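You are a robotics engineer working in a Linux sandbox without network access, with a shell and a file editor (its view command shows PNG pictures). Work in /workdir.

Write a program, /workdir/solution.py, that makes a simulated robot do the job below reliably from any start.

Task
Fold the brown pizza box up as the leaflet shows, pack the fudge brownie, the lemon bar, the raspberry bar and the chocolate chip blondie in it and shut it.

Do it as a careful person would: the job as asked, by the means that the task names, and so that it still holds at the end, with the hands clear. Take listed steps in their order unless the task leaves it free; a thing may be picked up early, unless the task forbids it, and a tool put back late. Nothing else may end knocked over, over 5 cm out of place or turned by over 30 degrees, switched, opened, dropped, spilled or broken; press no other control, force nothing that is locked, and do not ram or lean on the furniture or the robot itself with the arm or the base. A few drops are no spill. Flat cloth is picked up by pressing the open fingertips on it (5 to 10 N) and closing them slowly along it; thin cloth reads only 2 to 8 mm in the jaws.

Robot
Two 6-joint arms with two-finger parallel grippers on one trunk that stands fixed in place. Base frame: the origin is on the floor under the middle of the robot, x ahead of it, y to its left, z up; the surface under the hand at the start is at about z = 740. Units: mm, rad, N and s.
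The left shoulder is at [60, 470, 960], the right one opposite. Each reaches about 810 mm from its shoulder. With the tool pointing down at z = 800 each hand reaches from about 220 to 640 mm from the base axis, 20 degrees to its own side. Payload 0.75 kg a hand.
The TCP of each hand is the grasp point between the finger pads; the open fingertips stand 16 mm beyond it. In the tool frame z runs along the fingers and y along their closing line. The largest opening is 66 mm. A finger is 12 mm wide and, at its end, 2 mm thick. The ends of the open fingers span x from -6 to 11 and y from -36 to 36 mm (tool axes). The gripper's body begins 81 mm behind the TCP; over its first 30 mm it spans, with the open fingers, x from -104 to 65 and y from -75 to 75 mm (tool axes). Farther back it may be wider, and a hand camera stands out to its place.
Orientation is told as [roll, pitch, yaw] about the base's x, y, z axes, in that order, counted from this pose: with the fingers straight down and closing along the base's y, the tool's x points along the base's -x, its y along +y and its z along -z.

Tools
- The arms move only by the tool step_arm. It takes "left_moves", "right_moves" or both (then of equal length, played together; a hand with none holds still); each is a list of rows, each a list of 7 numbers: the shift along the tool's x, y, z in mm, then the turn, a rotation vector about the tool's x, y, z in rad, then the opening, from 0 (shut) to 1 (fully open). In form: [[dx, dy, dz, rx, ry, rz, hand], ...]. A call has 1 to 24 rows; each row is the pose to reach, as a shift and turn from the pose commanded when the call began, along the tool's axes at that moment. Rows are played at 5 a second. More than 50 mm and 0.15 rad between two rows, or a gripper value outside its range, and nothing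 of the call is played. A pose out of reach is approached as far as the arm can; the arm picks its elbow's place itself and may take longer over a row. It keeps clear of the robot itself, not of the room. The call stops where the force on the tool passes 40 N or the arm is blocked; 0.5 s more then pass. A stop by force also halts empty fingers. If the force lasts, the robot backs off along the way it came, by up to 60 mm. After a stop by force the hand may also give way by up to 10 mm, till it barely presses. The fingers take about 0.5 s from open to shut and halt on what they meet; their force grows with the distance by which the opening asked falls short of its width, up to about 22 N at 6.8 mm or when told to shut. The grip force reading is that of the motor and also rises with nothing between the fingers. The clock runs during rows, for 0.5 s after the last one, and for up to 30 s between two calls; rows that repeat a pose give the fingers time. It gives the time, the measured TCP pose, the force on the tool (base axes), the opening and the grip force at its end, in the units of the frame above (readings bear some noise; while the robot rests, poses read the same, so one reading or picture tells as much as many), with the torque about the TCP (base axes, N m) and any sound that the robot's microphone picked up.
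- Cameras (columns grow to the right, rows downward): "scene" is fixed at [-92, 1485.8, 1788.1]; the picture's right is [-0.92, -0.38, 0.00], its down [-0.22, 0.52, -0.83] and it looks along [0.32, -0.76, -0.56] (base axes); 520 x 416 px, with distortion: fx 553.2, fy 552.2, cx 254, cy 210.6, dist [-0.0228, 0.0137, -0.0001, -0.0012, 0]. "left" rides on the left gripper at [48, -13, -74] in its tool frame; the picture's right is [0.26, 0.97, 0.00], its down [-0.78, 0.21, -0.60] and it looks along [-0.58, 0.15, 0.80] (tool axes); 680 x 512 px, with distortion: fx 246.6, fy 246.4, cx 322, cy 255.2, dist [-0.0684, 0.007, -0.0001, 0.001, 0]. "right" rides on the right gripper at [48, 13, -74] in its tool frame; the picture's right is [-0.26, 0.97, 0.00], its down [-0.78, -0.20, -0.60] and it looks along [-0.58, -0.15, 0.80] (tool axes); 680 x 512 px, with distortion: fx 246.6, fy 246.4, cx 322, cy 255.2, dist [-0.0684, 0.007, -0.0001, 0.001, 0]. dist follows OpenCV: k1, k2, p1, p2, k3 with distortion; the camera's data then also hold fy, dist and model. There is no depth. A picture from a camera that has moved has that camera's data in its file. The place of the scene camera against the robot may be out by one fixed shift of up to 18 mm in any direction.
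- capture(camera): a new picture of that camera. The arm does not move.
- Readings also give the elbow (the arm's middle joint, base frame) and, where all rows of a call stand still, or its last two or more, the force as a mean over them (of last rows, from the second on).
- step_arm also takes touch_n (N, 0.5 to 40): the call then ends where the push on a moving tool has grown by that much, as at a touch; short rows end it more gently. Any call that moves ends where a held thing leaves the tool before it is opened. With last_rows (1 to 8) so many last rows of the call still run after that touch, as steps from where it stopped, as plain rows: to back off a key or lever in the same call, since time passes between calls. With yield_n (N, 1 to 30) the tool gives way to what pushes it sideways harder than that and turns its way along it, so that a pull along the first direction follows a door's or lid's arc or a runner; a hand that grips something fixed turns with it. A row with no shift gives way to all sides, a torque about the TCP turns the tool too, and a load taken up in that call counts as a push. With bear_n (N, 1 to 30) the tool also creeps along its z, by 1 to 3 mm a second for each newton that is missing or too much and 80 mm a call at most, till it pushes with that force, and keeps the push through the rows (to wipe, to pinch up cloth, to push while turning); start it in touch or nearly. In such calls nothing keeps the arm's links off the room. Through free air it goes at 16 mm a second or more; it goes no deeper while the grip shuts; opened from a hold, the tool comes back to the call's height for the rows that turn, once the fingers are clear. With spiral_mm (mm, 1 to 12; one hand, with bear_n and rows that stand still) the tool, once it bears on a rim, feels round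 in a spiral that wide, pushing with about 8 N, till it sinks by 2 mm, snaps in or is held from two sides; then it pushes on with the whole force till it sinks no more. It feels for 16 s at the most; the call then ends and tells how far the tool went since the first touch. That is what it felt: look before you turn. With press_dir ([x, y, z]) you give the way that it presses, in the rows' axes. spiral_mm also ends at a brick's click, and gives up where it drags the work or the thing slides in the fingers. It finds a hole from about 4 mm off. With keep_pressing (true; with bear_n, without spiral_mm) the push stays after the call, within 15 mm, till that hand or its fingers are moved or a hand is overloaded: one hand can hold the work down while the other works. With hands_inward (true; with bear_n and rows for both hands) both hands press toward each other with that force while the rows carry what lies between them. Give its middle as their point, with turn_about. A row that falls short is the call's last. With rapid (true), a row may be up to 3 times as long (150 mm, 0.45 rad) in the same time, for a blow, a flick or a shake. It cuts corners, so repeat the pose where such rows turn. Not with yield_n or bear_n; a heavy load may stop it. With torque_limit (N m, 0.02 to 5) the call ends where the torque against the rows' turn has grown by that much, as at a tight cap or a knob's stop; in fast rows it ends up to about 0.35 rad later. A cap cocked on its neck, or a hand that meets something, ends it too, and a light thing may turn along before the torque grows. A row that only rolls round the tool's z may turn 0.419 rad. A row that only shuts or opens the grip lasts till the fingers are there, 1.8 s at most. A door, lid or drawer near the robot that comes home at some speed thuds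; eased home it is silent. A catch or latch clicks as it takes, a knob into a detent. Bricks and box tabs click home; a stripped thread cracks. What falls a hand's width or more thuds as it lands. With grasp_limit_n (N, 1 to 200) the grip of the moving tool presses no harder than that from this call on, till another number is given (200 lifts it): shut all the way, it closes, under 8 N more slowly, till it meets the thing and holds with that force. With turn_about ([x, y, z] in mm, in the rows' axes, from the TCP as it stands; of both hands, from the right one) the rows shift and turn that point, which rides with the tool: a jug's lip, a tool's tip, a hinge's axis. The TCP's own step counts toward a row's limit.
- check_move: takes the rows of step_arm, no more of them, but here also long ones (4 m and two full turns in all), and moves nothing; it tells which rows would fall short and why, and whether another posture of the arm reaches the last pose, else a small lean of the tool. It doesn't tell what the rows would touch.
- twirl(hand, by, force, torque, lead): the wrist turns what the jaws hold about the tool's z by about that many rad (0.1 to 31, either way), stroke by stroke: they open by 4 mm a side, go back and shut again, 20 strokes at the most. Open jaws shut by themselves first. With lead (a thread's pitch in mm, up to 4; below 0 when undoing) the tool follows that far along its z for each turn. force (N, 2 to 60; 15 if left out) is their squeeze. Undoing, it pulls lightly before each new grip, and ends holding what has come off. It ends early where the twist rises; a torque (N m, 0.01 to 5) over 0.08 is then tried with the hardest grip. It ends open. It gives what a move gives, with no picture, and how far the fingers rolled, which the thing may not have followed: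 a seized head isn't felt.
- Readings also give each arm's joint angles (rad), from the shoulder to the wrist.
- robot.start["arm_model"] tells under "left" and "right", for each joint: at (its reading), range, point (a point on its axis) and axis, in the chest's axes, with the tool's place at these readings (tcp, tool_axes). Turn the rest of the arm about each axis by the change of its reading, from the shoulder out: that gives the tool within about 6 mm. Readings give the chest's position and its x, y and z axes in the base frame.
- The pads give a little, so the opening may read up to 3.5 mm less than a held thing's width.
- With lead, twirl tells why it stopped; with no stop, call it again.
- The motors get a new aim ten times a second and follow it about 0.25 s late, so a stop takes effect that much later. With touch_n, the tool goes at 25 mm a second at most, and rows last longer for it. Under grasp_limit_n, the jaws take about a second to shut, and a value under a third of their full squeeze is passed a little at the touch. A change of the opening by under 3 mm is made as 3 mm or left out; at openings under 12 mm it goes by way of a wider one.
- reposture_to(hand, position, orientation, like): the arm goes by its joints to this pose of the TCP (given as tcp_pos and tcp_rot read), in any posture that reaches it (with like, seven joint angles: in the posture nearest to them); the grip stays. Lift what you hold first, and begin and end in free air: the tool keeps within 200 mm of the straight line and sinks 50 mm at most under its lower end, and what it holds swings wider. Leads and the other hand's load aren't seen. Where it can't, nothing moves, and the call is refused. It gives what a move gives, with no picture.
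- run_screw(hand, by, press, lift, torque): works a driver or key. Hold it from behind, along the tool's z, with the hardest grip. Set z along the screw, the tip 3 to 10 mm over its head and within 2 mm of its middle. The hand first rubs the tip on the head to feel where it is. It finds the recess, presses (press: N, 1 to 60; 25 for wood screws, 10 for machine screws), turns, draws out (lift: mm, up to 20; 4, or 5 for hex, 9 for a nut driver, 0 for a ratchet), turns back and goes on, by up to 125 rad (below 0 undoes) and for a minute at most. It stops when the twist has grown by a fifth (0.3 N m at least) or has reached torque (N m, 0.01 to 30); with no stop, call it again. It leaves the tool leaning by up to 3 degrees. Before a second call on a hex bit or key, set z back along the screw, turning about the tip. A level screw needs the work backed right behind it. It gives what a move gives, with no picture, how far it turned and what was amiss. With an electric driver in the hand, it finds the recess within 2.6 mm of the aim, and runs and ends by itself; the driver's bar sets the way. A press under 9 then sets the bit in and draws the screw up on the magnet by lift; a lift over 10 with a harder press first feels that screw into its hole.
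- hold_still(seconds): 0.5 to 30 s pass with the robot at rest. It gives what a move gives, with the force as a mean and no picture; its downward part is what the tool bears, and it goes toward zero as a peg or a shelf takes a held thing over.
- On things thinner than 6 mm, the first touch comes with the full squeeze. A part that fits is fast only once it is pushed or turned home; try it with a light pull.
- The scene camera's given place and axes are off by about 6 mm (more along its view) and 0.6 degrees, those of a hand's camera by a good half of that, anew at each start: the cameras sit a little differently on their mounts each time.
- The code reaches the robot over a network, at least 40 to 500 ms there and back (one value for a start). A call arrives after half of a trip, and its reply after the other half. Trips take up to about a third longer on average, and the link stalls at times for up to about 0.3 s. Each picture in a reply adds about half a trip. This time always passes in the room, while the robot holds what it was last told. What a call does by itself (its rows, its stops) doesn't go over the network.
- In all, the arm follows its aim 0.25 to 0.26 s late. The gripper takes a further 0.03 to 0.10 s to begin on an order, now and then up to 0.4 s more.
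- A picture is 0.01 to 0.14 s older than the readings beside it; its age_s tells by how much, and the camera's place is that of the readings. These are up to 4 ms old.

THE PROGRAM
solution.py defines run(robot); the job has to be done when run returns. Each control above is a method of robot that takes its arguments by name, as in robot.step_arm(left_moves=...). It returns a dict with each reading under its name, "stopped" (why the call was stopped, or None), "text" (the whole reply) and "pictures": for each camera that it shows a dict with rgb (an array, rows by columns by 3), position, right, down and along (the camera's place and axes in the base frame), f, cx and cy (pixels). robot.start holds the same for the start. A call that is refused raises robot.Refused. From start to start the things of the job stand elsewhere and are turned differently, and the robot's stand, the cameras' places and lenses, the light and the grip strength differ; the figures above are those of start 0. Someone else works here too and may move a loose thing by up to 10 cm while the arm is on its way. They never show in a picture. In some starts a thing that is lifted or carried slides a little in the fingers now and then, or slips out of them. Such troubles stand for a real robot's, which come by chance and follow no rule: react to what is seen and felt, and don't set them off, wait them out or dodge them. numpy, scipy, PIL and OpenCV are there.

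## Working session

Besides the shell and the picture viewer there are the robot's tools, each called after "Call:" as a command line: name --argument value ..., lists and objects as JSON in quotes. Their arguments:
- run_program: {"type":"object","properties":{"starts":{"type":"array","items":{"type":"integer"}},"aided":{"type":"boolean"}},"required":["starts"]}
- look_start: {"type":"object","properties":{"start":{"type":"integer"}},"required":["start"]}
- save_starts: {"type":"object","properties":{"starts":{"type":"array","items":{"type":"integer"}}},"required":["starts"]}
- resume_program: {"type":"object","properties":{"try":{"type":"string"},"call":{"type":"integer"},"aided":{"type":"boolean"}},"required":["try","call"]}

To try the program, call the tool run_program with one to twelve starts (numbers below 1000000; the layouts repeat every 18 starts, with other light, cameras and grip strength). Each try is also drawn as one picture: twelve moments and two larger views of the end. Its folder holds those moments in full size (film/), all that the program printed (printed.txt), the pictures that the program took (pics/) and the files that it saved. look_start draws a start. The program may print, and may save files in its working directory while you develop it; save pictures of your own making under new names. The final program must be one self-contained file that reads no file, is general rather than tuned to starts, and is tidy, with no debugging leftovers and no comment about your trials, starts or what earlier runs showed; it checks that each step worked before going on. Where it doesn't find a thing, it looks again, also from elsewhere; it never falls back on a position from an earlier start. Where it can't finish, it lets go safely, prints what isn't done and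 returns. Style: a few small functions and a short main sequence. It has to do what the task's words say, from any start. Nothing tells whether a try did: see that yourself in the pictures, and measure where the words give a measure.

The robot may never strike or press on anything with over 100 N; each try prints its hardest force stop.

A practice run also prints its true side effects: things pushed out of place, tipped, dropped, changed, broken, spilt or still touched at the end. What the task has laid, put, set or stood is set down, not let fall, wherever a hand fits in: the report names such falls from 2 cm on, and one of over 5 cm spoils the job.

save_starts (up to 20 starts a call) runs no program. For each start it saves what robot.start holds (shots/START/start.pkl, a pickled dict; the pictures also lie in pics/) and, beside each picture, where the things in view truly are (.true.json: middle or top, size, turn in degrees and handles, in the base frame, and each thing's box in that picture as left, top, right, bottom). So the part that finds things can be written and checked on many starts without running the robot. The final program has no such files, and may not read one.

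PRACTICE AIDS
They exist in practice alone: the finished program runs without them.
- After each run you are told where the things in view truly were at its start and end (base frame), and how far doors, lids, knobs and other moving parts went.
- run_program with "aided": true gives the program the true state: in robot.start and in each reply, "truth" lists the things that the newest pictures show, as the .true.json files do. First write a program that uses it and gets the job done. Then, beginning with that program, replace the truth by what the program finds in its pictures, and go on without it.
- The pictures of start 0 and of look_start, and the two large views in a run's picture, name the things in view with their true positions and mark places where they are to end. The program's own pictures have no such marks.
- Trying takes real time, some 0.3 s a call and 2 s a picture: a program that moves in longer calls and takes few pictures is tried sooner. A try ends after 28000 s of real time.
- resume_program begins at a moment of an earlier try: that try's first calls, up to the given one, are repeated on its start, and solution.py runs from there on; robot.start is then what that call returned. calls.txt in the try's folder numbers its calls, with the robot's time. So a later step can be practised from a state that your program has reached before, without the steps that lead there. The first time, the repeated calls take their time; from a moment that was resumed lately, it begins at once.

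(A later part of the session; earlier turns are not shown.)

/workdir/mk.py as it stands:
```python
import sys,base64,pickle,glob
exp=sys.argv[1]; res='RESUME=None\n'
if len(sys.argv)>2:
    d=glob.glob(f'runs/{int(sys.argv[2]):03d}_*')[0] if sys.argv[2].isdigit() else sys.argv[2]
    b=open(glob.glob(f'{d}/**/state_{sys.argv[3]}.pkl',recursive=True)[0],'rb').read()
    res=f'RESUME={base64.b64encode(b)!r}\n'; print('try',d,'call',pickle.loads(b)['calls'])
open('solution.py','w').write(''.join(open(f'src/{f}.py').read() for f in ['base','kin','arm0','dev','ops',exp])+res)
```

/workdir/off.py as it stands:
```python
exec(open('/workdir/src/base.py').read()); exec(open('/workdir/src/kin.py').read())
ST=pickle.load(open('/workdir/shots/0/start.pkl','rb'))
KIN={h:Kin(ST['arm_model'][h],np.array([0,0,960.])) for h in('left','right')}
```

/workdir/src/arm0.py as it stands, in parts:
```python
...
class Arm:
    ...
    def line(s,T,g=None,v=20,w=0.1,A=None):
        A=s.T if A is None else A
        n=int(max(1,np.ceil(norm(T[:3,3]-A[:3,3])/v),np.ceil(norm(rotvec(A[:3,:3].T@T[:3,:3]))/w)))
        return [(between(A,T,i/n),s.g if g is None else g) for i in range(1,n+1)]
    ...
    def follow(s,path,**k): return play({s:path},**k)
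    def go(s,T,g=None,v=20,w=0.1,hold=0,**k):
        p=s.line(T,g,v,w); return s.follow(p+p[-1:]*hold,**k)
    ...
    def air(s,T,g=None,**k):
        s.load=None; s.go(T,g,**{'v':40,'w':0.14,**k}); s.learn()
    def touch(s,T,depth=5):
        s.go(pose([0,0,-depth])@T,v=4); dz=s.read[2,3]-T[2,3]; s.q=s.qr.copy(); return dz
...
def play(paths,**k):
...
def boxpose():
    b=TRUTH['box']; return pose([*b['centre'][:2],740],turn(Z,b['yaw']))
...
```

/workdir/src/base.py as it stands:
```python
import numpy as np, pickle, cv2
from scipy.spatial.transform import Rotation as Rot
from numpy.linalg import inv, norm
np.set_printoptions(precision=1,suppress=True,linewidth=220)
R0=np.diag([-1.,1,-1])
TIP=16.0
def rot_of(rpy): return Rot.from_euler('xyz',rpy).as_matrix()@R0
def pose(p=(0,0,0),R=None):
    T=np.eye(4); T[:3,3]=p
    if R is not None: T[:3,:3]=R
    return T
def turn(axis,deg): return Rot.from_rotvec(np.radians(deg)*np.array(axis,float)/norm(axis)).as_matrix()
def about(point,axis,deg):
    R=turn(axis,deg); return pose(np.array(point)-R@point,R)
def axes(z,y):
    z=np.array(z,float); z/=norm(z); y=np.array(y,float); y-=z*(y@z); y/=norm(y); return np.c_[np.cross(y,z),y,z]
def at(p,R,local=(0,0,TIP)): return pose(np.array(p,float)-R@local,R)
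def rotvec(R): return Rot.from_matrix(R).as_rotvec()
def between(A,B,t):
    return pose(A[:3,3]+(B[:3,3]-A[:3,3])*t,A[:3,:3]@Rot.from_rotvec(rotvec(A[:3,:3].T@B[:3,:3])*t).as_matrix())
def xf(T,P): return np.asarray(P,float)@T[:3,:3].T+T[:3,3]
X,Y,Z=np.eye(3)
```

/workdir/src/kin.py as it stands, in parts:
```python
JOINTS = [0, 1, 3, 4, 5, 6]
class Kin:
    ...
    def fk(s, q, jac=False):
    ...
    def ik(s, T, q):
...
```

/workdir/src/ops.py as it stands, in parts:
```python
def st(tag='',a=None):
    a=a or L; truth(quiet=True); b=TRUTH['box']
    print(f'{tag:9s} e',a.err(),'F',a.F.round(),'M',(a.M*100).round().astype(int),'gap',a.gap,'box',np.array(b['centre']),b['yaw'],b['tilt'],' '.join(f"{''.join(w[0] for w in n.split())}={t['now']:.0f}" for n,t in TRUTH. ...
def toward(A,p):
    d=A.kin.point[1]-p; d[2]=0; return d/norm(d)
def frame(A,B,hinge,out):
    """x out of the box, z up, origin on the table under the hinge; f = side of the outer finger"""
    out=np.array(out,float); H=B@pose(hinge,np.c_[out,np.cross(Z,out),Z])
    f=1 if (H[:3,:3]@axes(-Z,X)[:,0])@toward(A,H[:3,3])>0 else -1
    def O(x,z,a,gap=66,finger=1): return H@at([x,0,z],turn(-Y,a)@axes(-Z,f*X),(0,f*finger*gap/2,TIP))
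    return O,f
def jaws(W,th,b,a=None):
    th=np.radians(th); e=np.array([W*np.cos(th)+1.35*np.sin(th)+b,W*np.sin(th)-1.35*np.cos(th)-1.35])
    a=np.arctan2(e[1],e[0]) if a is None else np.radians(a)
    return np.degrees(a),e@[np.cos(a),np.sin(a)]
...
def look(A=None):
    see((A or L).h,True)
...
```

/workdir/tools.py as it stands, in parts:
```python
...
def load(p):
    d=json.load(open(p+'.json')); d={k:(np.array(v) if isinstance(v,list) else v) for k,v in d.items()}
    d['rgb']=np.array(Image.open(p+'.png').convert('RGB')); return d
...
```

Call:
resume_program --try "runs/025_start0" --call 57 --aided true

```text
start 0: the program crashed; ended at 197 s after 41 calls; force stops 0; side effects: none; picture: runs/026_start0/film.png
truly, at the start (base frame, mm): brown pizza box middle [458.0, 199.0, 741.0], turned 17.0 degrees; fudge brownie middle [595.0, -283.0, 754.0], turned 74.0 degrees; brown pizza box inside top [457.0, 201.0, 743.0], turned 17.0 degrees; lemon bar middle [619.0, -213.0, 754.0], turned 72.0 degrees; raspberry bar middle [491.0, -247.0, 754.0], turned 70.0 degrees; chocolate chip blondie middle [515.0, -177.0, 754.0], turned 68.0 degrees; brown pizza box left front ear middle [380.0, 48.0, 741.0], turned to -0.0 degrees (shut 90.0, open 0.0); brown pizza box left side middle [345.0, 165.0, 741.0], turned to 0.0 degrees (shut 90.0, open 0.0); brown pizza box front wall middle [493.0, 81.0, 741.0], turned to -0.0 degrees (shut 90.0, open 0.0); brown pizza box left back ear middle [309.0, 282.0, 741.0], turned to 0.0 degrees (shut 90.0, open 0.0); brown pizza box wall top middle [502.0, 52.0, 741.0], turned to -0.0 degrees (shut 90.0, open 0.0); brown pizza box inner wall middle [510.0, 24.0, 741.0], turned to -0.0 degrees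 (shut 90.0, open 0.0); air vent middle [360.0, -395.0, 751.0], turned -90.0 degrees; bottle collar middle [450.0, -395.0, 752.0], turned -90.0 degrees; small baking sheet middle [555.0, -230.0, 746.0], turned 71.0 degrees; brown pizza box back wall middle [422.0, 317.0, 741.0], turned to -0.0 degrees (shut 90.0, open 0.0)
truly, at the end (base frame, mm): brown pizza box middle [496.0, 198.0, 742.0], turned 6.0 degrees; fudge brownie middle [595.0, -283.0, 754.0], turned 74.0 degrees; brown pizza box inside top [495.0, 200.0, 743.0], turned 6.0 degrees; lemon bar middle [619.0, -213.0, 754.0], turned 72.0 degrees; raspberry bar middle [491.0, -247.0, 754.0], turned 70.0 degrees; chocolate chip blondie middle [515.0, -177.0, 754.0], turned 68.0 degrees; brown pizza box left side middle [399.0, 188.0, 768.0], turned to 78.2 degrees (shut 90.0, open 0.0); brown pizza box back wall middle [482.0, 321.0, 741.0], turned to -0.0 degrees (shut 90.0, open 0.0); brown pizza box left back ear middle [385.0, 309.0, 767.0], turned to -0.0 degrees (shut 90.0, open 0.0); brown pizza box front wall middle [509.0, 76.0, 742.0], turned to 0.0 degrees (shut 90.0, open 0.0); brown pizza box right side middle [613.0, 212.0, 742.0], turned to 0.0 degrees (shut 90.0, open 0.0); brown pizza box left front ear middle [413.0, 66.0, 767.0], turned to -0.0 degrees (shut 90.0, open 0.0); brown pizza box wall top middle [513.0, 46.0, 742.0], turned to 0.0 degrees (shut 90.0, open 0.0); brown pizza box right back ear middle [599.0, 333.0, 742.0], turned to 0.2 degrees (shut 90.0, open 0.0); brown pizza box right front ear middle [627.0, 90.0, 742.0], turned to 0.3 degrees (shut 90.0, open 0.0); brown pizza box inner wall middle [516.0, 17.0, 742.0], turned to 0.0 degrees (shut 90.0, open 0.0)
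truly, parts that move: brown pizza box left front ear turns from 90 (shut) to 0 (open) degrees: -0 at the start, -0 to -0 on the way, -0 at the end; brown pizza box left side turns from 90 (shut) to 0 (open) degrees: 0 at the start, 0 to 132.7 on the way, 78.2 at the end; brown pizza box front wall turns from 90 (shut) to 0 (open) degrees: -0 at the start, -0 to 0.2 on the way, 0 at the end; brown pizza box left back ear turns from 90 (shut) to 0 (open) degrees: 0 at the start, 0 to 0 on the way, -0 at the end; brown pizza box wall top turns from 90 (shut) to 0 (open) degrees: -0 at the start, -0 to -0 on the way, 0 at the end; brown pizza box inner wall turns from 90 (shut) to 0 (open) degrees: -0 at the start, -0 to -0 on the way, 0 at the end; brown pizza box back wall turns from 90 (shut) to 0 (open) degrees: -0 at the start, -0 to 0.2 on the way, -0 at the end; brown pizza box right side turns from 90 (shut) to 0 (open) degrees: 0 at the start, 0 to 1.3 on the way, 0 at the end
 [11. -6. 16.] M [-4 54  6] gap 64.3 box [453. 199. 741.] 5.0 0 ls=79 rs=1
shut      e [-13.1   2.5  -1.4] F [ 7. -0. 14.] M [ -4 -68  -4] gap 57.2 box [443. 200. 742.] 5.0 0 ls=79
3.2
20 6 3 0.5 e [-16.    3.9  -2.6] F [ 9. -3. 17.] M [-1 44  8] gap 53.8 box [435. 201. 741.] 5.0 0 ls=79
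0.1
pressed   e [-3.8  1.7  4.1] F [10. -6. 17.] M [-6 53 14] gap 64.5 box [443. 199. 741.] 5.0 0 ls=78
shut      e [-16.7   2.7  -1.3] F [ 8. -2. 16.] M [-10 -73  -1] gap 57.6 box [434. 201. 742.] 4.0 0 ls=78
3.3
20 10 3 0.5 e [-19.9   4.8  -2.6] F [10. -4. 18.] M [-2 41 10] gap 54.2 box [426. 203. 741.] 4.0 0 ls=78
0.0
pressed   e [-2.7 -0.1  4.4] F [11. -5. 16.] M [-3 53  6] gap 64.6 box [436. 200. 741.] 4.0 0 ls=78
shut      e [-16.    0.7  -1. ] F [11. -3. 14.] M [  1 -67  -2] gap 58.5 box [427. 202. 742.] 3.0 0 ls=78
3.2
20 3 3 0.5 e [-21.3   3.3  -2.7] F [ 9. -3. 18.] M [-1 49 10] gap 54.5 box [417. 204. 741.] 3.0 0 ls=78
0.0
drag      e [ 5.7 -2.8  0.4] F [-10.   3.  17.] M [54 19 19] gap 66.0 box [496. 198. 741.] 6.0 0 ls=78
Traceback (most recent call last):
  File "solution.py", line 148, in run
    main()
    ~~~~^^
  File "solution.py", line 273, in main
    trial(L,[91.4,0,0],X,53,push=0,v=1)
    ~~~~~^^^^^^^^^^^^^^^^^^^^^^^^^^^^^^
  File "solution.py", line 254, in trial
    A.air(O(W+e,15,rock),g=1,grasp_limit_n=200); A.air(O(W+e,6,rock),v=5)
    ~~~~~^^^^^^^^^^^^^^^^^^^^^^^^^^^^^^^^^^^^^^
  File "solution.py", line 92, in air
    s.load=None; s.go(T,g,**{'v':40,'w':0.14,**k}); s.learn()
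                 ~~~~^^^^^^^^^^^^^^^^^^^^^^^^^^^^^
  File "solution.py", line 89, in go
    p=s.line(T,g,v,w); return s.follow(p+p[-1:]*hold,**k)
                              ~~~~~~~~^^^^^^^^^^^^^^^^^^^
  File "solution.py", line 87, in follow
    def follow(s,path,**k): return play({s:path},**k)
                                   ~~~~^^^^^^^^^^^^^^
  File "solution.py", line 97, in play
    A={a:a.aims(p) for a,p in paths.items()}; n=max(map(len,A.values()))
         ~~~~~~^^^
  File "solution.py", line 79, in aims
    if e>0.5: raise RuntimeError(f'{s.h} unreachable {T[:3,3]} {e} {q}')
              ^^^^^^^^^^^^^^^^^^^^^^^^^^^^^^^^^^^^^^^^^^^^^^^^^^^^^^^^^^
RuntimeError: left unreachable [598.4 209.4 776.1] 23.445605678133262 [ 0.4  1.2  0.4  0.   1.5 -0.9]
```

```bash
cd /workdir && cat > src/e1.py <<'E'
def main():
    rng=np.random.default_rng(1); log=[]
    for a in ARMS: a.aim=(lambda a:lambda q,lean:a.kin.fk(q))(a)
    def sample(a):
        s=1 if a is L else -1
        while 1:
            p=np.array([rng.uniform(300,600),s*rng.uniform(150,520),rng.uniform(850,930)]); t=toward(a,p)
            R_=turn([*rng.normal(size=2),0],rng.uniform(0,40))@turn(Z,rng.uniform(-60,60))@axes(-Z,np.cross(-Z,t))
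            T=at(p,R_); q,e=a.kin.ik(T,a.q)
            if e<0.1 and (q>a.kin.range[:,0]+0.1).all() and (q<a.kin.range[:,1]-0.1).all(): return T
    def rec(r):
        for a in ARMS: log.append((a.h,a.q.copy(),a.qr.copy(),a.F.copy(),a.M.copy(),np.array(r[a.h+'_joint angles']),a.read.copy(),bool(r['stopped']) or 'out of reach' in r['text']))
    for i in range(30):
        try: rec(play({a:a.line(sample(a),v=40,w=0.14) for a in ARMS}))
        except RuntimeError as e: print(e); break
        for k in range(4):
            d=rng.choice([-1,1],6)*np.array([.02,.06,.04,.03,.03,.03]) if k%2==0 else -d
            rec(play({a:[(a.kin.fk(a.q+d*t),1) for t in (0.5,1)] for a in ARMS}))
    pickle.dump(log,open('log.pkl','wb'))
E
python mk.py e1
```

```text
(no output)
```

Call:
run_program --starts '[0,4]' --aided true

```text
start 0: the program ran to its end; ended at 222 s after 150 calls; force stops 0; side effects: none; picture: runs/027_start0/film.png
truly, at the start (base frame, mm): brown pizza box middle [458.0, 199.0, 741.0], turned 17.0 degrees; fudge brownie middle [595.0, -283.0, 754.0], turned 74.0 degrees; brown pizza box inside top [457.0, 201.0, 743.0], turned 17.0 degrees; lemon bar middle [619.0, -213.0, 754.0], turned 72.0 degrees; raspberry bar middle [491.0, -247.0, 754.0], turned 70.0 degrees; chocolate chip blondie middle [515.0, -177.0, 754.0], turned 68.0 degrees; brown pizza box left front ear middle [380.0, 48.0, 741.0], turned to -0.0 degrees (shut 90.0, open 0.0); brown pizza box left side middle [345.0, 165.0, 741.0], turned to 0.0 degrees (shut 90.0, open 0.0); brown pizza box front wall middle [493.0, 81.0, 741.0], turned to -0.0 degrees (shut 90.0, open 0.0); brown pizza box left back ear middle [309.0, 282.0, 741.0], turned to 0.0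 degrees (shut 90.0, open 0.0); brown pizza box wall top middle [502.0, 52.0, 741.0], turned to -0.0 degrees (shut 90.0, open 0.0); brown pizza box inner wall middle [510.0, 24.0, 741.0], turned to -0.0 degrees (shut 90.0, open 0.0); air vent middle [360.0, -395.0, 751.0], turned -90.0 degrees; bottle collar middle [450.0, -395.0, 752.0], turned -90.0 degrees; small baking sheet middle [555.0, -230.0, 746.0], turned 71.0 degrees; brown pizza box back wall middle [422.0, 317.0, 741.0], turned to -0.0 degrees (shut 90.0, open 0.0)
truly, at the end (base frame, mm): brown pizza box middle [458.0, 199.0, 741.0], turned 17.0 degrees; fudge brownie middle [595.0, -283.0, 754.0], turned 74.0 degrees; brown pizza box inside top [457.0, 201.0, 743.0], turned 17.0 degrees; raspberry bar middle [491.0, -247.0, 754.0], turned 70.0 degrees; training bottle middle [435.0, -490.0, 789.0], turned -90.0 degrees; bottle collar middle [450.0, -395.0, 752.0], turned -90.0 degrees; air vent middle [360.0, -395.0, 751.0], turned -90.0 degrees; bottle nipple middle [350.0, -480.0, 758.0], turned -90.0 degrees; travel cap middle [535.0, -410.0, 761.0], turned -90.0 degrees; handle ring middle [275.0, -450.0, 757.0], turned -90.0 degrees; brown pizza box right side middle [571.0, 233.0, 741.0], turned to 0.0 degrees (shut 90.0, open 0.0); name band middle [535.0, -505.0, 749.0], turned -90.0 degrees; brown pizza box right back ear middle [535.0, 350.0, 741.0], turned to 0.0 degrees (shut 90.0, open 0.0); box leaflet middle [746.0, 147.0, 873.0], turned -92.0 degrees; brown pizza box right front ear middle [606.0, 116.0, 741.0], turned to -0.0 degrees (shut 90.0, open 0.0); brown pizza box back wall middle [422.0, 317.0, 741.0], turned to -0.0 degrees (shut 90.0, open 0.0)
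truly, parts that move: brown pizza box left front ear turns from 90 (shut) to 0 (open) degrees: -0 at the start, -0 to -0 on the way, -0 at the end; brown pizza box left side turns from 90 (shut) to 0 (open) degrees: 0 at the start, 0 to 0 on the way, 0 at the end; brown pizza box front wall turns from 90 (shut) to 0 (open) degrees: -0 at the start, -0 to -0 on the way, -0 at the end; brown pizza box left back ear turns from 90 (shut) to 0 (open) degrees: 0 at the start, 0 to 0 on the way, 0 at the end; brown pizza box wall top turns from 90 (shut) to 0 (open) degrees: -0 at the start, -0 to -0 on the way, -0 at the end; brown pizza box inner wall turns from 90 (shut) to 0 (open) degrees: -0 at the start, -0 to -0 on the way, -0 at the end; brown pizza box back wall turns from 90 (shut) to 0 (open) degrees: -0 at the start, -0 to -0 on the way, -0 at the end; brown pizza box right lid wing turns from 90 (shut) to 0 (open) degrees: 0 at the start, 0 to 0 on the way, 0 at the end
  box [458.0, 199.0, 741.0] 17.0 tilt 0 {}

start 4: the program ran to its end; ended at 244 s after 150 calls; force stops 0; side effects: none; picture: runs/027_start4/film.png
truly, at the start (base frame, mm): brown pizza box middle [355.0, 160.0, 741.0], turned -21.0 degrees; fudge brownie middle [498.0, -179.0, 754.0], turned 107.0 degrees; brown pizza box inside top [356.0, 162.0, 743.0], turned -21.0 degrees; lemon bar middle [480.0, -106.0, 754.0], turned 105.0 degrees; raspberry bar middle [391.0, -205.0, 754.0], turned 103.0 degrees; chocolate chip blondie middle [373.0, -132.0, 754.0], turned 101.0 degrees; brown pizza box left side middle [245.0, 202.0, 741.0], turned to 0.0 degrees (shut 90.0, open 0.0); brown pizza box front wall middle [312.0, 45.0, 741.0], turned to -0.0 degrees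 (shut 90.0, open 0.0); small baking sheet middle [435.0, -156.0, 746.0], turned 104.0 degrees; brown pizza box wall top middle [301.0, 17.0, 741.0], turned to -0.0 degrees (shut 90.0, open 0.0); brown pizza box left front ear middle [202.0, 87.0, 741.0], turned to -0.0 degrees (shut 90.0, open 0.0); brown pizza box right side middle [466.0, 118.0, 741.0], turned to 0.0 degrees (shut 90.0, open 0.0); brown pizza box back wall middle [399.0, 275.0, 741.0], turned to -0.0 degrees (shut 90.0, open 0.0); brown pizza box inner wall middle [291.0, -11.0, 741.0], turned to -0.0 degrees (shut 90.0, open 0.0); brown pizza box right front ear middle [422.0, 4.0, 741.0], turned to -0.0 degrees (shut 90.0, open 0.0); brown pizza box left back ear middle [289.0, 317.0, 741.0], turned to 0.0 degrees (shut 90.0, open 0.0)
truly, at the end (base frame, mm): brown pizza box middle [355.0, 160.0, 741.0], turned -21.0 degrees; fudge brownie middle [498.0, -179.0, 754.0], turned 107.0 degrees; brown pizza box inside top [356.0, 162.0, 743.0], turned -21.0 degrees; lemon bar middle [480.0, -106.0, 754.0], turned 105.0 degrees; raspberry bar middle [391.0, -205.0, 754.0], turned 103.0 degrees; chocolate chip blondie middle [373.0, -132.0, 754.0], turned 101.0 degrees; training bottle middle [435.0, -490.0, 789.0], turned -90.0 degrees; bottle collar middle [450.0, -395.0, 752.0], turned -90.0 degrees; air vent middle [360.0, -395.0, 751.0], turned -90.0 degrees; bottle nipple middle [350.0, -480.0, 758.0], turned -90.0 degrees; travel cap middle [535.0, -410.0, 761.0], turned -90.0 degrees; handle ring middle [275.0, -450.0, 757.0], turned -90.0 degrees; brown pizza box right back ear middle [509.0, 233.0, 741.0], turned to 0.0 degrees (shut 90.0, open 0.0); name band middle [535.0, -505.0,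 749.0], turned -90.0 degrees; brown pizza box right lid wing middle [543.0, 351.0, 741.0], turned to 0.0 degrees (shut 90.0, open 0.0); brown pizza box back wall middle [399.0, 275.0, 741.0], turned to -0.0 degrees (shut 90.0, open 0.0)
truly, parts that move: brown pizza box left side turns from 90 (shut) to 0 (open) degrees: 0 at the start, 0 to 0 on the way, 0 at the end; brown pizza box front wall turns from 90 (shut) to 0 (open) degrees: -0 at the start, -0 to -0 on the way, -0 at the end; brown pizza box wall top turns from 90 (shut) to 0 (open) degrees: -0 at the start, -0 to -0 on the way, -0 at the end; brown pizza box left front ear turns from 90 (shut) to 0 (open) degrees: -0 at the start, -0 to -0 on the way, -0 at the end; brown pizza box right side turns from 90 (shut) to 0 (open) degrees: 0 at the start, 0 to 0 on the way, 0 at the end; brown pizza box back wall turns from 90 (shut) to 0 (open) degrees: -0 at the start, -0 to -0 on the way, -0 at the end; brown pizza box inner wall turns from 90 (shut) to 0 (open) degrees: -0 at the start, -0 to -0 on the way, -0 at the end; brown pizza box right front ear turns from 90 (shut) to 0 (open) degrees: -0 at the start, -0 to -0 on the way, -0 at the end
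  box [355.0, 160.0, 741.0] -21.0 tilt 0 {}
```

```bash
cd /workdir && cat > t4.py <<'E'
exec(open('off.py').read())
import glob,matplotlib
E
python -c "import matplotlib" ; cat > t4.py <<'E'
exec(open('off.py').read())
import glob
np.set_printoptions(precision=2)
for run in ('027_start0','027_start4'):
  log=pickle.load(open(glob.glob(f'runs/{run}/**/log.pkl',recursive=True)[0],'rb'))
  for h in('left','right'):
    D=[l for l in log if l[0]==h]; k=KIN[h]
    qc=np.array([d[1] for d in D]); qr=np.array([d[2] for d in D]); qj=np.array([d[5][JOINTS] for d in D])
    tau=[];G=[]
    for d in D:
        T,J=k.fk(d[2],True); tau.append(J.T@np.r_[d[3]/1000,d[4]])
        q=d[2]; p2=q[1]; 
        G.append([J[2,1]/1000,J[2,2]/1000,J[2,3]/1000,J[2,4]/1000])
    tau=np.array(tau); G=np.array(G); e=(qc-qr)*1000
    sg=np.sign(np.diff(qr,axis=0,prepend=qr[:1])); big=np.abs(np.diff(qr,axis=0,prepend=qr[:1]))>0.004
    print(run,h,'bad',sum(d[7] for d in D),'q-qj',(qr-qj).mean(0)*1000,(qr-qj).std(0)*1000)
    for j in range(6):
        m=big[:,j]&(np.arange(len(D))%5>0)
        g=G[:,j-1] if 1<=j<=4 else 0*G[:,0]
        A=np.c_[np.ones(len(D)),g-g.mean(),sg[:,j],sg[:,j]*(g-g.mean())][m]
        c=np.linalg.lstsq(A,e[m,j],rcond=None)[0]; c2=np.linalg.lstsq(A,tau[m,j],rcond=None)[0]
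        print(f' j{j+1} g {g.mean():.2f}±{g.std():.2f} e:',c,f'res {np.std(e[m,j]-A@c):.2f}','  tau:',c2,f'res {np.std(tau[m,j]-A@c2):.2f}',f'K {-c2[2]/c[2]*1000:.0f}')
E
python t4.py; python -c "
import pickle;m=pickle.load(open('shots/0/start.pkl','rb'))['arm_model']['left'];print(m)"
```

```text
027_start0 left bad 0 q-qj [-0.03  0.17 -0.17 -0.03 -0.03  0.08] [0.71 0.99 1.44 1.1  1.21 1.29]
 j1 g 0.00±0.00 e: [0.43 0.   2.56 0.  ] res 2.01   tau: [ 0.02  0.   -0.01  0.  ] res 0.25 K 2
 j2 g -0.42±0.08 e: [-13.82  59.75  19.86 -17.33] res 5.17   tau: [ 0.18 -0.79 -0.14 -0.93] res 0.50 K 7
 j3 g -0.26±0.04 e: [ -2.03  -4.43   8.52 -10.11] res 6.02   tau: [ 0.03  0.59 -1.01  2.59] res 0.52 K 118
 j4 g 0.00±0.04 e: [-6.32 35.99  2.97 -3.45] res 3.78   tau: [ 0.01  0.01 -0.03  0.05] res 0.11 K 9
 j5 g 0.01±0.04 e: [ -4.21  21.3    4.42 -11.19] res 4.54   tau: [-0.04 -0.7  -0.02 -1.99] res 0.71 K 4
 j6 g 0.00±0.00 e: [4.4  0.   3.62 0.  ] res 4.52   tau: [ 0.  0. -0.  0.] res 0.02 K 1
027_start0 right bad 0 q-qj [ 0.17  0.09 -0.2  -0.15  0.08 -0.09] [0.68 0.82 1.28 0.88 1.17 0.97]
 j1 g 0.00±0.00 e: [0.72 0.   3.67 0.  ] res 2.26   tau: [ 0.03  0.   -0.11  0.  ] res 0.28 K 30
 j2 g -0.40±0.07 e: [-14.64  65.84  19.64 -25.98] res 4.92   tau: [ 0.15 -0.44 -0.13 -1.28] res 0.49 K 7
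 j3 g -0.24±0.05 e: [-3.85 17.01  8.15 10.85] res 5.92   tau: [ 0.03 -0.05 -0.9   0.49] res 0.55 K 111
 j4 g -0.02±0.03 e: [ -5.95  22.88   3.27 -15.78] res 3.85   tau: [ 0.01 -0.56 -0.05  1.08] res 0.11 K 16
 j5 g 0.03±0.04 e: [  0.64  11.92   5.45 -12.43] res 4.67   tau: [-0.06 -0.5  -0.    1.14] res 0.69 K 1
 j6 g 0.00±0.00 e: [4.12 0.   3.36 0.  ] res 3.97   tau: [ 0.  0. -0.  0.] res 0.02 K 1
027_start4 left bad 0 q-qj [ 0.07  0.09 -0.15 -0.15  0.18  0.04] [0.68 1.01 1.69 1.23 1.32 1.54]
 j1 g 0.00±0.00 e: [-0.51  0.    2.99  0.  ] res 1.94   tau: [ 0.    0.   -0.07  0.  ] res 0.24 K 24
 j2 g -0.42±0.08 e: [-16.01  69.52  18.27 -17.94] res 5.01   tau: [ 0.12  0.15 -0.13 -0.75] res 0.55 K 7
 j3 g -0.26±0.04 e: [ 2.92 -2.17  9.53 -7.64] res 5.27   tau: [ 0.01  1.17 -1.02  0.74] res 0.55 K 107
 j4 g 0.00±0.04 e: [ -1.4   82.87   2.8  -13.88] res 6.79   tau: [-0.   -0.31 -0.03  0.47] res 0.13 K 10
 j5 g 0.01±0.04 e: [-7.89  0.4   3.47 12.26] res 4.05   tau: [-0.05 -0.59 -0.02 -1.21] res 0.70 K 5
 j6 g 0.00±0.00 e: [1.17 0.   2.76 0.  ] res 6.44   tau: [ 0.    0.   -0.01  0.  ] res 0.02 K 2
027_start4 right bad 0 q-qj [-0.09  0.27 -0.09 -0.02  0.01 -0.12] [0.7  0.98 1.59 0.82 1.22 1.  ]
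 j1 g 0.00±0.00 e: [0.54 0.   2.41 0.  ] res 1.96   tau: [-0.01  0.   -0.06  0.  ] res 0.26 K 27
 j2 g -0.40±0.07 e: [-13.96  71.2   18.7  -18.1 ] res 4.60   tau: [ 0.15 -0.86 -0.15 -0.02] res 0.50 K 8
 j3 g -0.25±0.05 e: [-0.09  7.28  7.69 -6.41] res 8.96   tau: [ 0.03 -0.16 -0.93  0.67] res 0.46 K 121
 j4 g -0.02±0.03 e: [-2.48 35.42  2.56 -2.86] res 3.36   tau: [-0.   -0.77 -0.04  1.11] res 0.12 K 17
 j5 g 0.03±0.04 e: [-2.9  26.    3.84 -0.81] res 4.27   tau: [-0.05 -0.72 -0.02  0.71] res 0.64 K 6
 j6 g 0.00±0.00 e: [4.52 0.   3.   0.  ] res 3.63   tau: [ 0.  0. -0.  0.] res 0.02 K 1
{'at': [1.06535, 0.36233, 0.0, 1.08106, 0.00035, 1.71112, 1.06308], 'range': [[-3.05433, 3.05433], [-1.81514, 1.22173], [0.0, 0.0], [0.03491, 3.10669], [-3.05433, 3.05433], [-1.8326, 2.19911], [-3.05433, 3.05433]], 'point': [[60.0, 470.0, -48.1], [60.0, 470.0, 0.0], [60.0, 470.0, 0.0], [138.5, 328.2, 259.4], [234.5, 154.7, 284.8], [282.6, 67.9, 297.5], [281.9, 69.1, 192.8]], 'axis': [[0.0, 0.0, -1.0], [0.8749, 0.4843, 0.0], [0.0, 0.0, 0.0], [0.8749, 0.4843, 0.0], [-0.4803, 0.8678, -0.127], [0.8749, 0.4842, -0.0003], [0.0066, -0.0112, 0.9999]], 'slides': [False, False, False, False, False, False, False], 'tcp': [281.3, 70.1, 97.8], 'tool_axes': [[-1.0, 0.0014, 0.0058], [0.0015, 0.9999, 0.0112], [-0.0058, 0.0112, -0.9999]]}Traceback (most recent call last):
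  File "<string>", line 1, in <module>
    import matplotlib
ModuleNotFoundError: No module named 'matplotlib'
```

```bash
cd /workdir && cat > t4.py <<'E'
exec(open('off.py').read())
import glob
from scipy.optimize import least_squares
np.set_printoptions(precision=2)
def grav(k,q):
    # torque basis: unit masses at elbow, wrist, tcp, and tool x offset
    Rs = Rot.from_rotvec(k.axis * (q - k.at)[:, None]).as_matrix()
    R = np.eye(3); t = np.zeros(3); A = []; P = []
    for a, p, Ri in zip(k.axis, k.point, Rs):
        A.append(R @ a); P.append(R @ p + t); t = t + R @ (p - Ri @ p); R = R @ Ri
    T=pose(t,R)@k.home; A=np.array(A); P=np.array(P)
    pts=[(P[2],2),(P[4],4),(T[:3,3],6),(xf(T,[100,0,0]),6)]
    return np.array([[np.cross(A[j],p-P[j])[2]/1000*(j<n) for p,n in pts] for j in range(6)])
for run in ('027_start0','027_start4'):
  log=pickle.load(open(glob.glob(f'runs/{run}/**/log.pkl',recursive=True)[0],'rb'))
  for h in('left','right'):
    D=[l for l in log if l[0]==h]; k=KIN[h]
    qc=np.array([d[1] for d in D]); qr=np.array([d[5][JOINTS] for d in D])
    G=np.array([grav(k,q) for q in qr]); TJ=[k.fk(q,True) for q in qc]
    dq=np.diff(qr,axis=0,prepend=qr[:1]); sg=np.sign(dq); big=(np.abs(dq)>0.004)&(np.arange(len(D))%5>0)[:,None]
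    p0=k.home[:3,3]
    def E(x): return np.array([q-r+np.linalg.solve(J,np.r_[x[:3]+np.cross(x[3:]/1000,T[:3,3]-p0),x[3:]/1000]) for q,r,(T,J) in zip(qc,qr,TJ)])*1000
    def res(x,show=0):
        e=E(x); out=[]
        for j in range(6):
            m=big[:,j]; g=G[:,j]@[1,1.5,0.5,0] if j<3 else G[:,j,2]
            A=np.c_[G[:,j],sg[:,j],sg[:,j]*np.abs(g)][m]; c=np.linalg.lstsq(A,e[m,j],rcond=1e-3)[0]; r=e[m,j]-A@c; out.append(r)
            if show: print(f' j{j+1}',c,f'g {g.mean():.2f}±{g.std():.2f} res {r.std():.2f} mean {r.mean():.2f}')
        return np.concatenate(out)
    x=least_squares(res,np.zeros(6)).x; print(run,h,x); res(x,1)
E
python t4.py
```

```text
027_start0 left [-0.48  0.37  3.86 -6.37 -1.68 -1.92]
 j1 [0.   0.   0.   0.   2.71 0.  ] g 0.00±0.00 res 1.98 mean -0.00
 j2 [ 39.64  15.59  21.48 -14.01  13.17   6.64] g -1.00±0.23 res 3.59 mean 0.05
 j3 [ 0.   18.04 -4.46 11.47  7.77  1.37] g -0.53±0.04 res 4.96 mean -0.06
 j4 [  0.     0.01  36.53 -15.76   3.1   -5.9 ] g 0.00±0.04 res 2.79 mean -0.23
 j5 [  0.     0.    42.25 -10.9    3.78  23.73] g 0.01±0.04 res 4.59 mean 0.01
 j6 [  0.    -0.     0.01 -13.65   3.48   0.  ] g 0.00±0.00 res 3.59 mean -0.20
027_start0 right [-0.84 -0.77  4.44  8.55 -8.71  1.63]
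 j1 [0.   0.   0.   0.   3.64 0.  ] g 0.00±0.00 res 1.90 mean -0.00
 j2 [ 36.16  22.84  37.58 -22.92  10.12   9.6 ] g -1.00±0.22 res 3.47 mean -0.01
 j3 [  0.    29.84 -29.01  35.37  19.81 -22.17] g -0.52±0.05 res 5.30 mean -0.03
 j4 [ 0.    0.03 51.88 -3.4   2.62 20.2 ] g -0.02±0.03 res 2.26 mean -0.40
 j5 [ 0.    0.   30.14 -2.49  5.57 -4.92] g 0.03±0.04 res 4.30 mean 0.11
 j6 [ 0.    0.   -0.    4.05  3.29  0.  ] g 0.00±0.00 res 3.02 mean -0.46
027_start4 left [-0.98  0.02  4.44 -3.18 -3.1   0.2 ]
 j1 [0.   0.   0.   0.   2.94 0.  ] g 0.00±0.00 res 2.11 mean -0.00
 j2 [ 37.51  31.22  79.98 -80.5   12.19   6.01] g -1.00±0.23 res 3.51 mean 0.05
 j3 [  0.   -20.85  -3.8   26.02   4.9    8.7 ] g -0.53±0.04 res 4.75 mean -0.10
 j4 [  0.     0.01  47.16 -11.9    2.99   0.1 ] g 0.00±0.04 res 3.09 mean 0.41
 j5 [  0.     0.    14.82 -16.47   2.56  24.69] g 0.01±0.04 res 4.02 mean -0.11
 j6 [  0.     0.     0.03 -49.09   2.87   0.  ] g 0.00±0.00 res 3.90 mean 0.76
027_start4 right [ 0.4  -0.08  4.41  5.95 -8.68  1.05]
 j1 [0.   0.   0.   0.   2.43 0.  ] g 0.00±0.00 res 2.10 mean 0.00
 j2 [25.74 19.6  22.22 -8.62  9.95  8.97] g -1.00±0.22 res 3.16 mean 0.01
 j3 [  0.    69.12 -69.27  55.77  11.85  -7.4 ] g -0.53±0.04 res 5.79 mean 0.05
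 j4 [ 0.    0.02 35.88 -2.64  2.39  9.2 ] g -0.02±0.03 res 2.28 mean 0.79
 j5 [ 0.   -0.   47.52  1.7   3.68  6.94] g 0.03±0.04 res 4.28 mean 0.13
 j6 [  0.    -0.     0.01 -25.97   2.98  -0.  ] g 0.00±0.00 res 3.01 mean 1.05
```

```bash
cd /workdir && cat > t5.py <<'E'
exec(open('off.py').read())
import glob
log=pickle.load(open(glob.glob(f'runs/027_start0/**/log.pkl',recursive=True)[0],'rb'))
D=[l for l in log if l[0]=='left']; k=KIN['left']
for i in range(1,36):
    d=D[i]; p=D[i-1]; qr=d[5][JOINTS]
    print(i%5,((d[1]-p[1])*1000).round().astype(int) if i%5 else d[1].round(2),'e',((d[1]-qr)*1000).round().astype(int),'dq',((qr-p[5][JOINTS])*1000).round().astype(int),d[3],(d[4]*100).round())
E
python t5.py
```

```text
1 [-20 -60 -40 -30  30 -30] e [ -1 -43   0 -11 -10   6] dq [-24 -17 -49 -24  41 -35] [-0.7  0.  -3. ] [  2. -12.   6.]
2 [ 20  60  40  30 -30  30] e [  2   0  11  -3 -11  10] dq [ 17  17  29  22 -29  26] [1.1 0.1 2.1] [ 2. 10. -3.]
3 [-20 -60  40 -30  30 -30] e [ -4 -41   9 -12   0  -1] dq [-14 -19  42 -21  19 -19] [ 5.1  1.  -1. ] [ 3. -6.  7.]
4 [ 20  60 -40  30 -30  30] e [  2   3 -12  -2  -9   8] dq [ 14  16 -19  20 -21  21] [-4.  -0.8  0.5] [ 0. 10. -3.]
0 [ 0.6  0.4  1.6 -0.5  0.9  0.6] e [  6   5 -13 -12  -8   9] dq [ 791    7  -51 -742 -412   58] [-4.4  2.   0.8] [5. 7. 3.]
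1 [-20  60  40  30 -30 -30] e [-2 11 -5 -5 -1  2] dq [-12  54  32  23 -37 -23] [ 0.9 -0.7  1.6] [6. 5. 4.]
2 [ 20 -60 -40 -30  30  30] e [  3 -30 -19 -10   4  11] dq [ 15 -19 -26 -25  25  21] [ 0.5  0.9 -2.1] [-10.  -2.  -5.]
3 [ 20  60  40 -30 -30 -30] e [ 5 11 -5 -5  0  2] dq [ 18  19  26 -35 -26 -21] [-0.5  0.1  1.3] [6. 4. 3.]
4 [-20 -60 -40  30  30  30] e [ -3 -35 -13  -3   2   7] dq [-12 -14 -32  28  28  25] [ 0.4  1.1 -2.3] [-5. -5. -8.]
0 [-0.   0.1  2.   0.   0.7 -0. ] e [ -1 -31  10  -9  -7  10] dq [-608 -293  334  588 -180 -575] [ 3.3 -0.1 -1.5] [-4. -8.  1.]
1 [-20 -60 -40 -30 -30  30] e [  1 -31  -9 -15 -16  12] dq [-22 -60 -21 -24 -21  28] [-0.7 -0.7 -2.2] [-2.  9.  2.]
2 [ 20  60  40  30  30 -30] e [ 6  3 10 -6 -3  1] dq [ 15  26  21  21  17 -19] [ 1.  -0.3  0.6] [ 3. -9.  3.]
3 [ 20  60  40  30 -30 -30] e [  3   7   7  -6 -12   4] dq [ 23  56  43  30 -21 -33] [ 1.7 -0.3  2.1] [ 2. 14. -1.]
4 [-20 -60 -40 -30  30  30] e [ -3 -31  -9 -13  -9  10] dq [-14 -22 -24 -23  27  24] [-1.1 -0.3 -1.9] [ -1. -10.   2.]
0 [ 0.8  0.3  1.7 -0.   1.  -0.6] e [  3  14 -20   0   4  -4] dq [ 780   89 -232  -70  254 -551] [-3.7  2.5 -1. ] [-7. -8.  0.]
1 [-20 -60  40  30  30 -30] e [ -3 -26   6  -1  -3  -1] dq [-14 -20  14  31  37 -33] [ 3.3 -3.6 -0.7] [-5. -9. -2.]
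2 [ 20  60 -40 -30 -30  30] e [  1  13 -16  -9  -9   3] dq [ 16  21 -18 -22 -24  26] [-2.8  3.  -0.5] [ 8.  8. -2.]
3 [ 20  60 -40 -30  30  30] e [  2  12 -16  -2   4   5] dq [ 19  61 -40 -37  17  28] [-3.7  2.4 -0.7] [-10.  -3.   1.]
4 [-20 -60  40  30 -30 -30] e [ -4 -31   8   3 -14   0] dq [-14 -17  16  25 -12 -25] [ 3.1 -3.9 -0.9] [10.  9.  0.]
0 [ 0.6  0.3  1.8  0.   1.3 -1.1] e [ 0 -6  6 -8 -5 -1] dq [-237   -9   91   41  358 -466] [ 1.9 -1.  -0.5] [-6. -3. -2.]
1 [-20 -60  40  30 -30  30] e [ -1 -30  10   1 -14  11] dq [-19 -36  36  21 -21  18] [ 3.8 -2.2 -0.1] [ 7.  9. -3.]
2 [ 20  60 -40 -30  30 -30] e [  4  13 -11  -5   1   0] dq [ 15  17 -19 -24  15 -19] [-3.2  1.8  0.5] [-5. -9.  6.]
3 [-20  60 -40 -30  30  30] e [ -1  12 -14  -5   3   4] dq [-15  61 -37 -30  28  26] [-3.3  2.  -0.6] [-6. -6.  1.]
4 [ 20 -60  40  30 -30 -30] e [  4 -31   8   0 -12  -3] dq [ 15 -17  18  25 -15 -23] [ 4.  -1.6 -1.2] [ 7.  8. -2.]
0 [-0.2 -0.1  2.3  0.1  0.8  0.4] e [ -5 -22   7 -10 -16   9] dq [-748 -391  518   89 -573 1480] [ 3.4  0.8 -0.6] [-6.  9. -1.]
1 [-20  60  40  30  30 -30] e [-2  9  8 -8 -5  0] dq [-23  29  39  28  19 -21] [-0.7  0.3  0.7] [  4. -12.  -1.]
2 [ 20 -60 -40 -30 -30  30] e [  1 -25  -6 -15 -14   7] dq [ 17 -26 -26 -23 -21  23] [ 0.1  0.2 -1.8] [ 0. 10.  1.]
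3 [-20 -60  40 -30 -30 -30] e [ -5 -24   8 -12 -11   0] dq [-14 -61  26 -33 -33 -23] [ 4.  -0.5  0.6] [-4. 12. -2.]
4 [ 20  60 -40  30  30  30] e [-1  6 -7 -4 -6  7] dq [ 16  30 -25  22  25  23] [-3.1 -0.6 -1. ] [  3. -11.   1.]
0 [ 0.4 -0.1  2.5  1.2  0.4 -0.7] e [ -1  15 -11  12  -5 -17] dq [  639    38   124  1060  -395 -1075] [-2.1  0.7  0.3] [ 3. -3.  3.]
1 [-20 -60  40 -30 -30 -30] e [  2 -17   4   1 -13  -7] dq [-23 -28  25 -19 -22 -40] [ 3.9 -1.9 -0.6] [ -9.   3. -10.]
2 [ 20  60 -40  30  30  30] e [  4  17 -16  -4   0   4] dq [ 18  26 -20  35  17  19] [-2.6  1.2  0.1] [ 3. -6.  9.]
3 [ 20  60 -40  30  30 -30] e [  0  14 -13   5   2 -12] dq [ 24  63 -43  21  28 -14] [-3.3  0.9  0.4] [ 7. -4.  7.]
4 [-20 -60  40 -30 -30  30] e [ -4 -20   3  -2  -7  -3] dq [-16 -26  24 -23 -21  21] [ 3.3 -1.9 -1.1] [-8.  6. -5.]
0 [0.2 0.6 1.3 0.2 1.3 0.6] e [  4   3 -13  -5   0  15] dq [ -261   644 -1139  -976   969  1230] [-5.4  0.8  0.1] [ -3. -12.   0.]
```

```bash
cd /workdir && head -8 runs/026_start0/printed.txt; head -30 runs/026_start0/calls.txt | cut -c1-250; ls runs/026_start0
```

```text
pressed   e [-0.9  1.8  4.6] F [11. -6. 16.] M [-4 54  6] gap 64.3 box [453. 199. 741.] 5.0 0 ls=79 rs=1
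shut      e [-13.1   2.5  -1.4] F [ 7. -0. 14.] M [ -4 -68  -4] gap 57.2 box [443. 200. 742.] 5.0 0 ls=79
3.2
20 6 3 0.5 e [-16.    3.9  -2.6] F [ 9. -3. 17.] M [-1 44  8] gap 53.8 box [435. 201. 741.] 5.0 0 ls=79
0.1
pressed   e [-3.8  1.7  4.1] F [10. -6. 17.] M [-6 53 14] gap 64.5 box [443. 199. 741.] 5.0 0 ls=78
shut      e [-16.7   2.7  -1.3] F [ 8. -2. 16.] M [-10 -73  -1] gap 57.6 box [434. 201. 742.] 4.0 0 ls=78
3.3
1 1.5 s step_arm
2 1.7 s capture
3 4.6 s step_arm
4 4.9 s capture
5 6.2 s step_arm
6 7.5 s step_arm
7 8.7 s step_arm
8 10.4 s step_arm
9 11.6 s step_arm
10 12.7 s step_arm
11 14.4 s step_arm
12 17.2 s step_arm
13 19.9 s step_arm
14 20.9 s step_arm
15 22.1 s step_arm
16 22.3 s capture
17 23.4 s step_arm
18 23.6 s capture
19 24.9 s step_arm
20 26.3 s step_arm
21 27.9 s step_arm
22 29.2 s step_arm
23 30.4 s step_arm
24 31.5 s step_arm
25 34.7 s step_arm
26 37.4 s step_arm
27 38.5 s step_arm
28 39.7 s step_arm
29 39.9 s capture
30 41.0 s step_arm
calls.txt
film
film.png
pics
printed.txt
solution.py
```

```bash
cd /workdir && cat > src/e2.py <<'E'
def ang(a=None):
    a=a or L; return np.degrees(rotvec(a.read[:3,:3]@a.T[:3,:3].T))
def trial(A,name,hinge,out,W,press=20,G=6,e=3,push=0.5,top=14,a0=-2.3,drag=6,cmd=56,v=0,pp=0):
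    look(); B=boxpose()
    if abs(B[0,3]-430)>25: globals()['drag'](A,B,[0,0],[435-B[0,3],0]); look(); B=boxpose()
    O,f=frame(A,B,hinge,out); o=B[:3,:3]@out
    A.air(O(W+e,70,-5),g=1,grasp_limit_n=200); A.air(O(W+e,15,-5)); A.air(O(W+e,6,-5),v=5)
    dz=A.touch(O(W+e,0,-5)); O,f=frame(A,pose([0,0,dz])@B,hinge,out)
    A.load=(-press*Z,(0,0,TIP)); A.go(O(W+e,0,a0),hold=1)
    if v: st('pressed'); print(ang())
    b=66-W-e
    A.load=(-press*Z-pp*press*o,(0,-15*f,TIP)); A.go(O(-b,2.7,a0,66-e,-1),g=cmd/66,hold=3,grasp_limit_n=G)
    if v: st('shut'); print(ang(),LAST['left_grasp_force'])
    path=[]
    for t in np.linspace(0,1,9)[1:]**1.5:
        a,d=jaws(W,top*t,b); path.append((O(-b-drag*t,2.7,a+2.3+a0,d,-1),cmd/66))
    A.load=(-press*Z-push*press*o,(0,-30*f,TIP)); A.follow(path); st(f'{press} {G} {e} {push} {a0}'); print(ang(),LAST['left_grasp_force'])
    A.load=(-8*Z,(0,-30*f,TIP)); A.go(O(-b-drag,2.7,0,d,-1)); A.load=None; A.go(pose([0,0,10])@A.T,g=1,grasp_limit_n=200); A.air(pose([0,0,20])@A.T)
def main():
    A=L; A.air(pose([0,0,60])@A.T,g=1)
    t=lambda **k: trial(L,'right side',[91.4,0,0],X,53,**k)
    t(v=1); t(G=10,v=1); t(G=3,v=1); t(push=0); t(push=.25); t(press=12); t(e=6); t(a0=-3.3,v=1); t(a0=-1.3,v=1)
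E
python mk.py e2 25 l1
```

```text
try runs/025_start0 call 57
```

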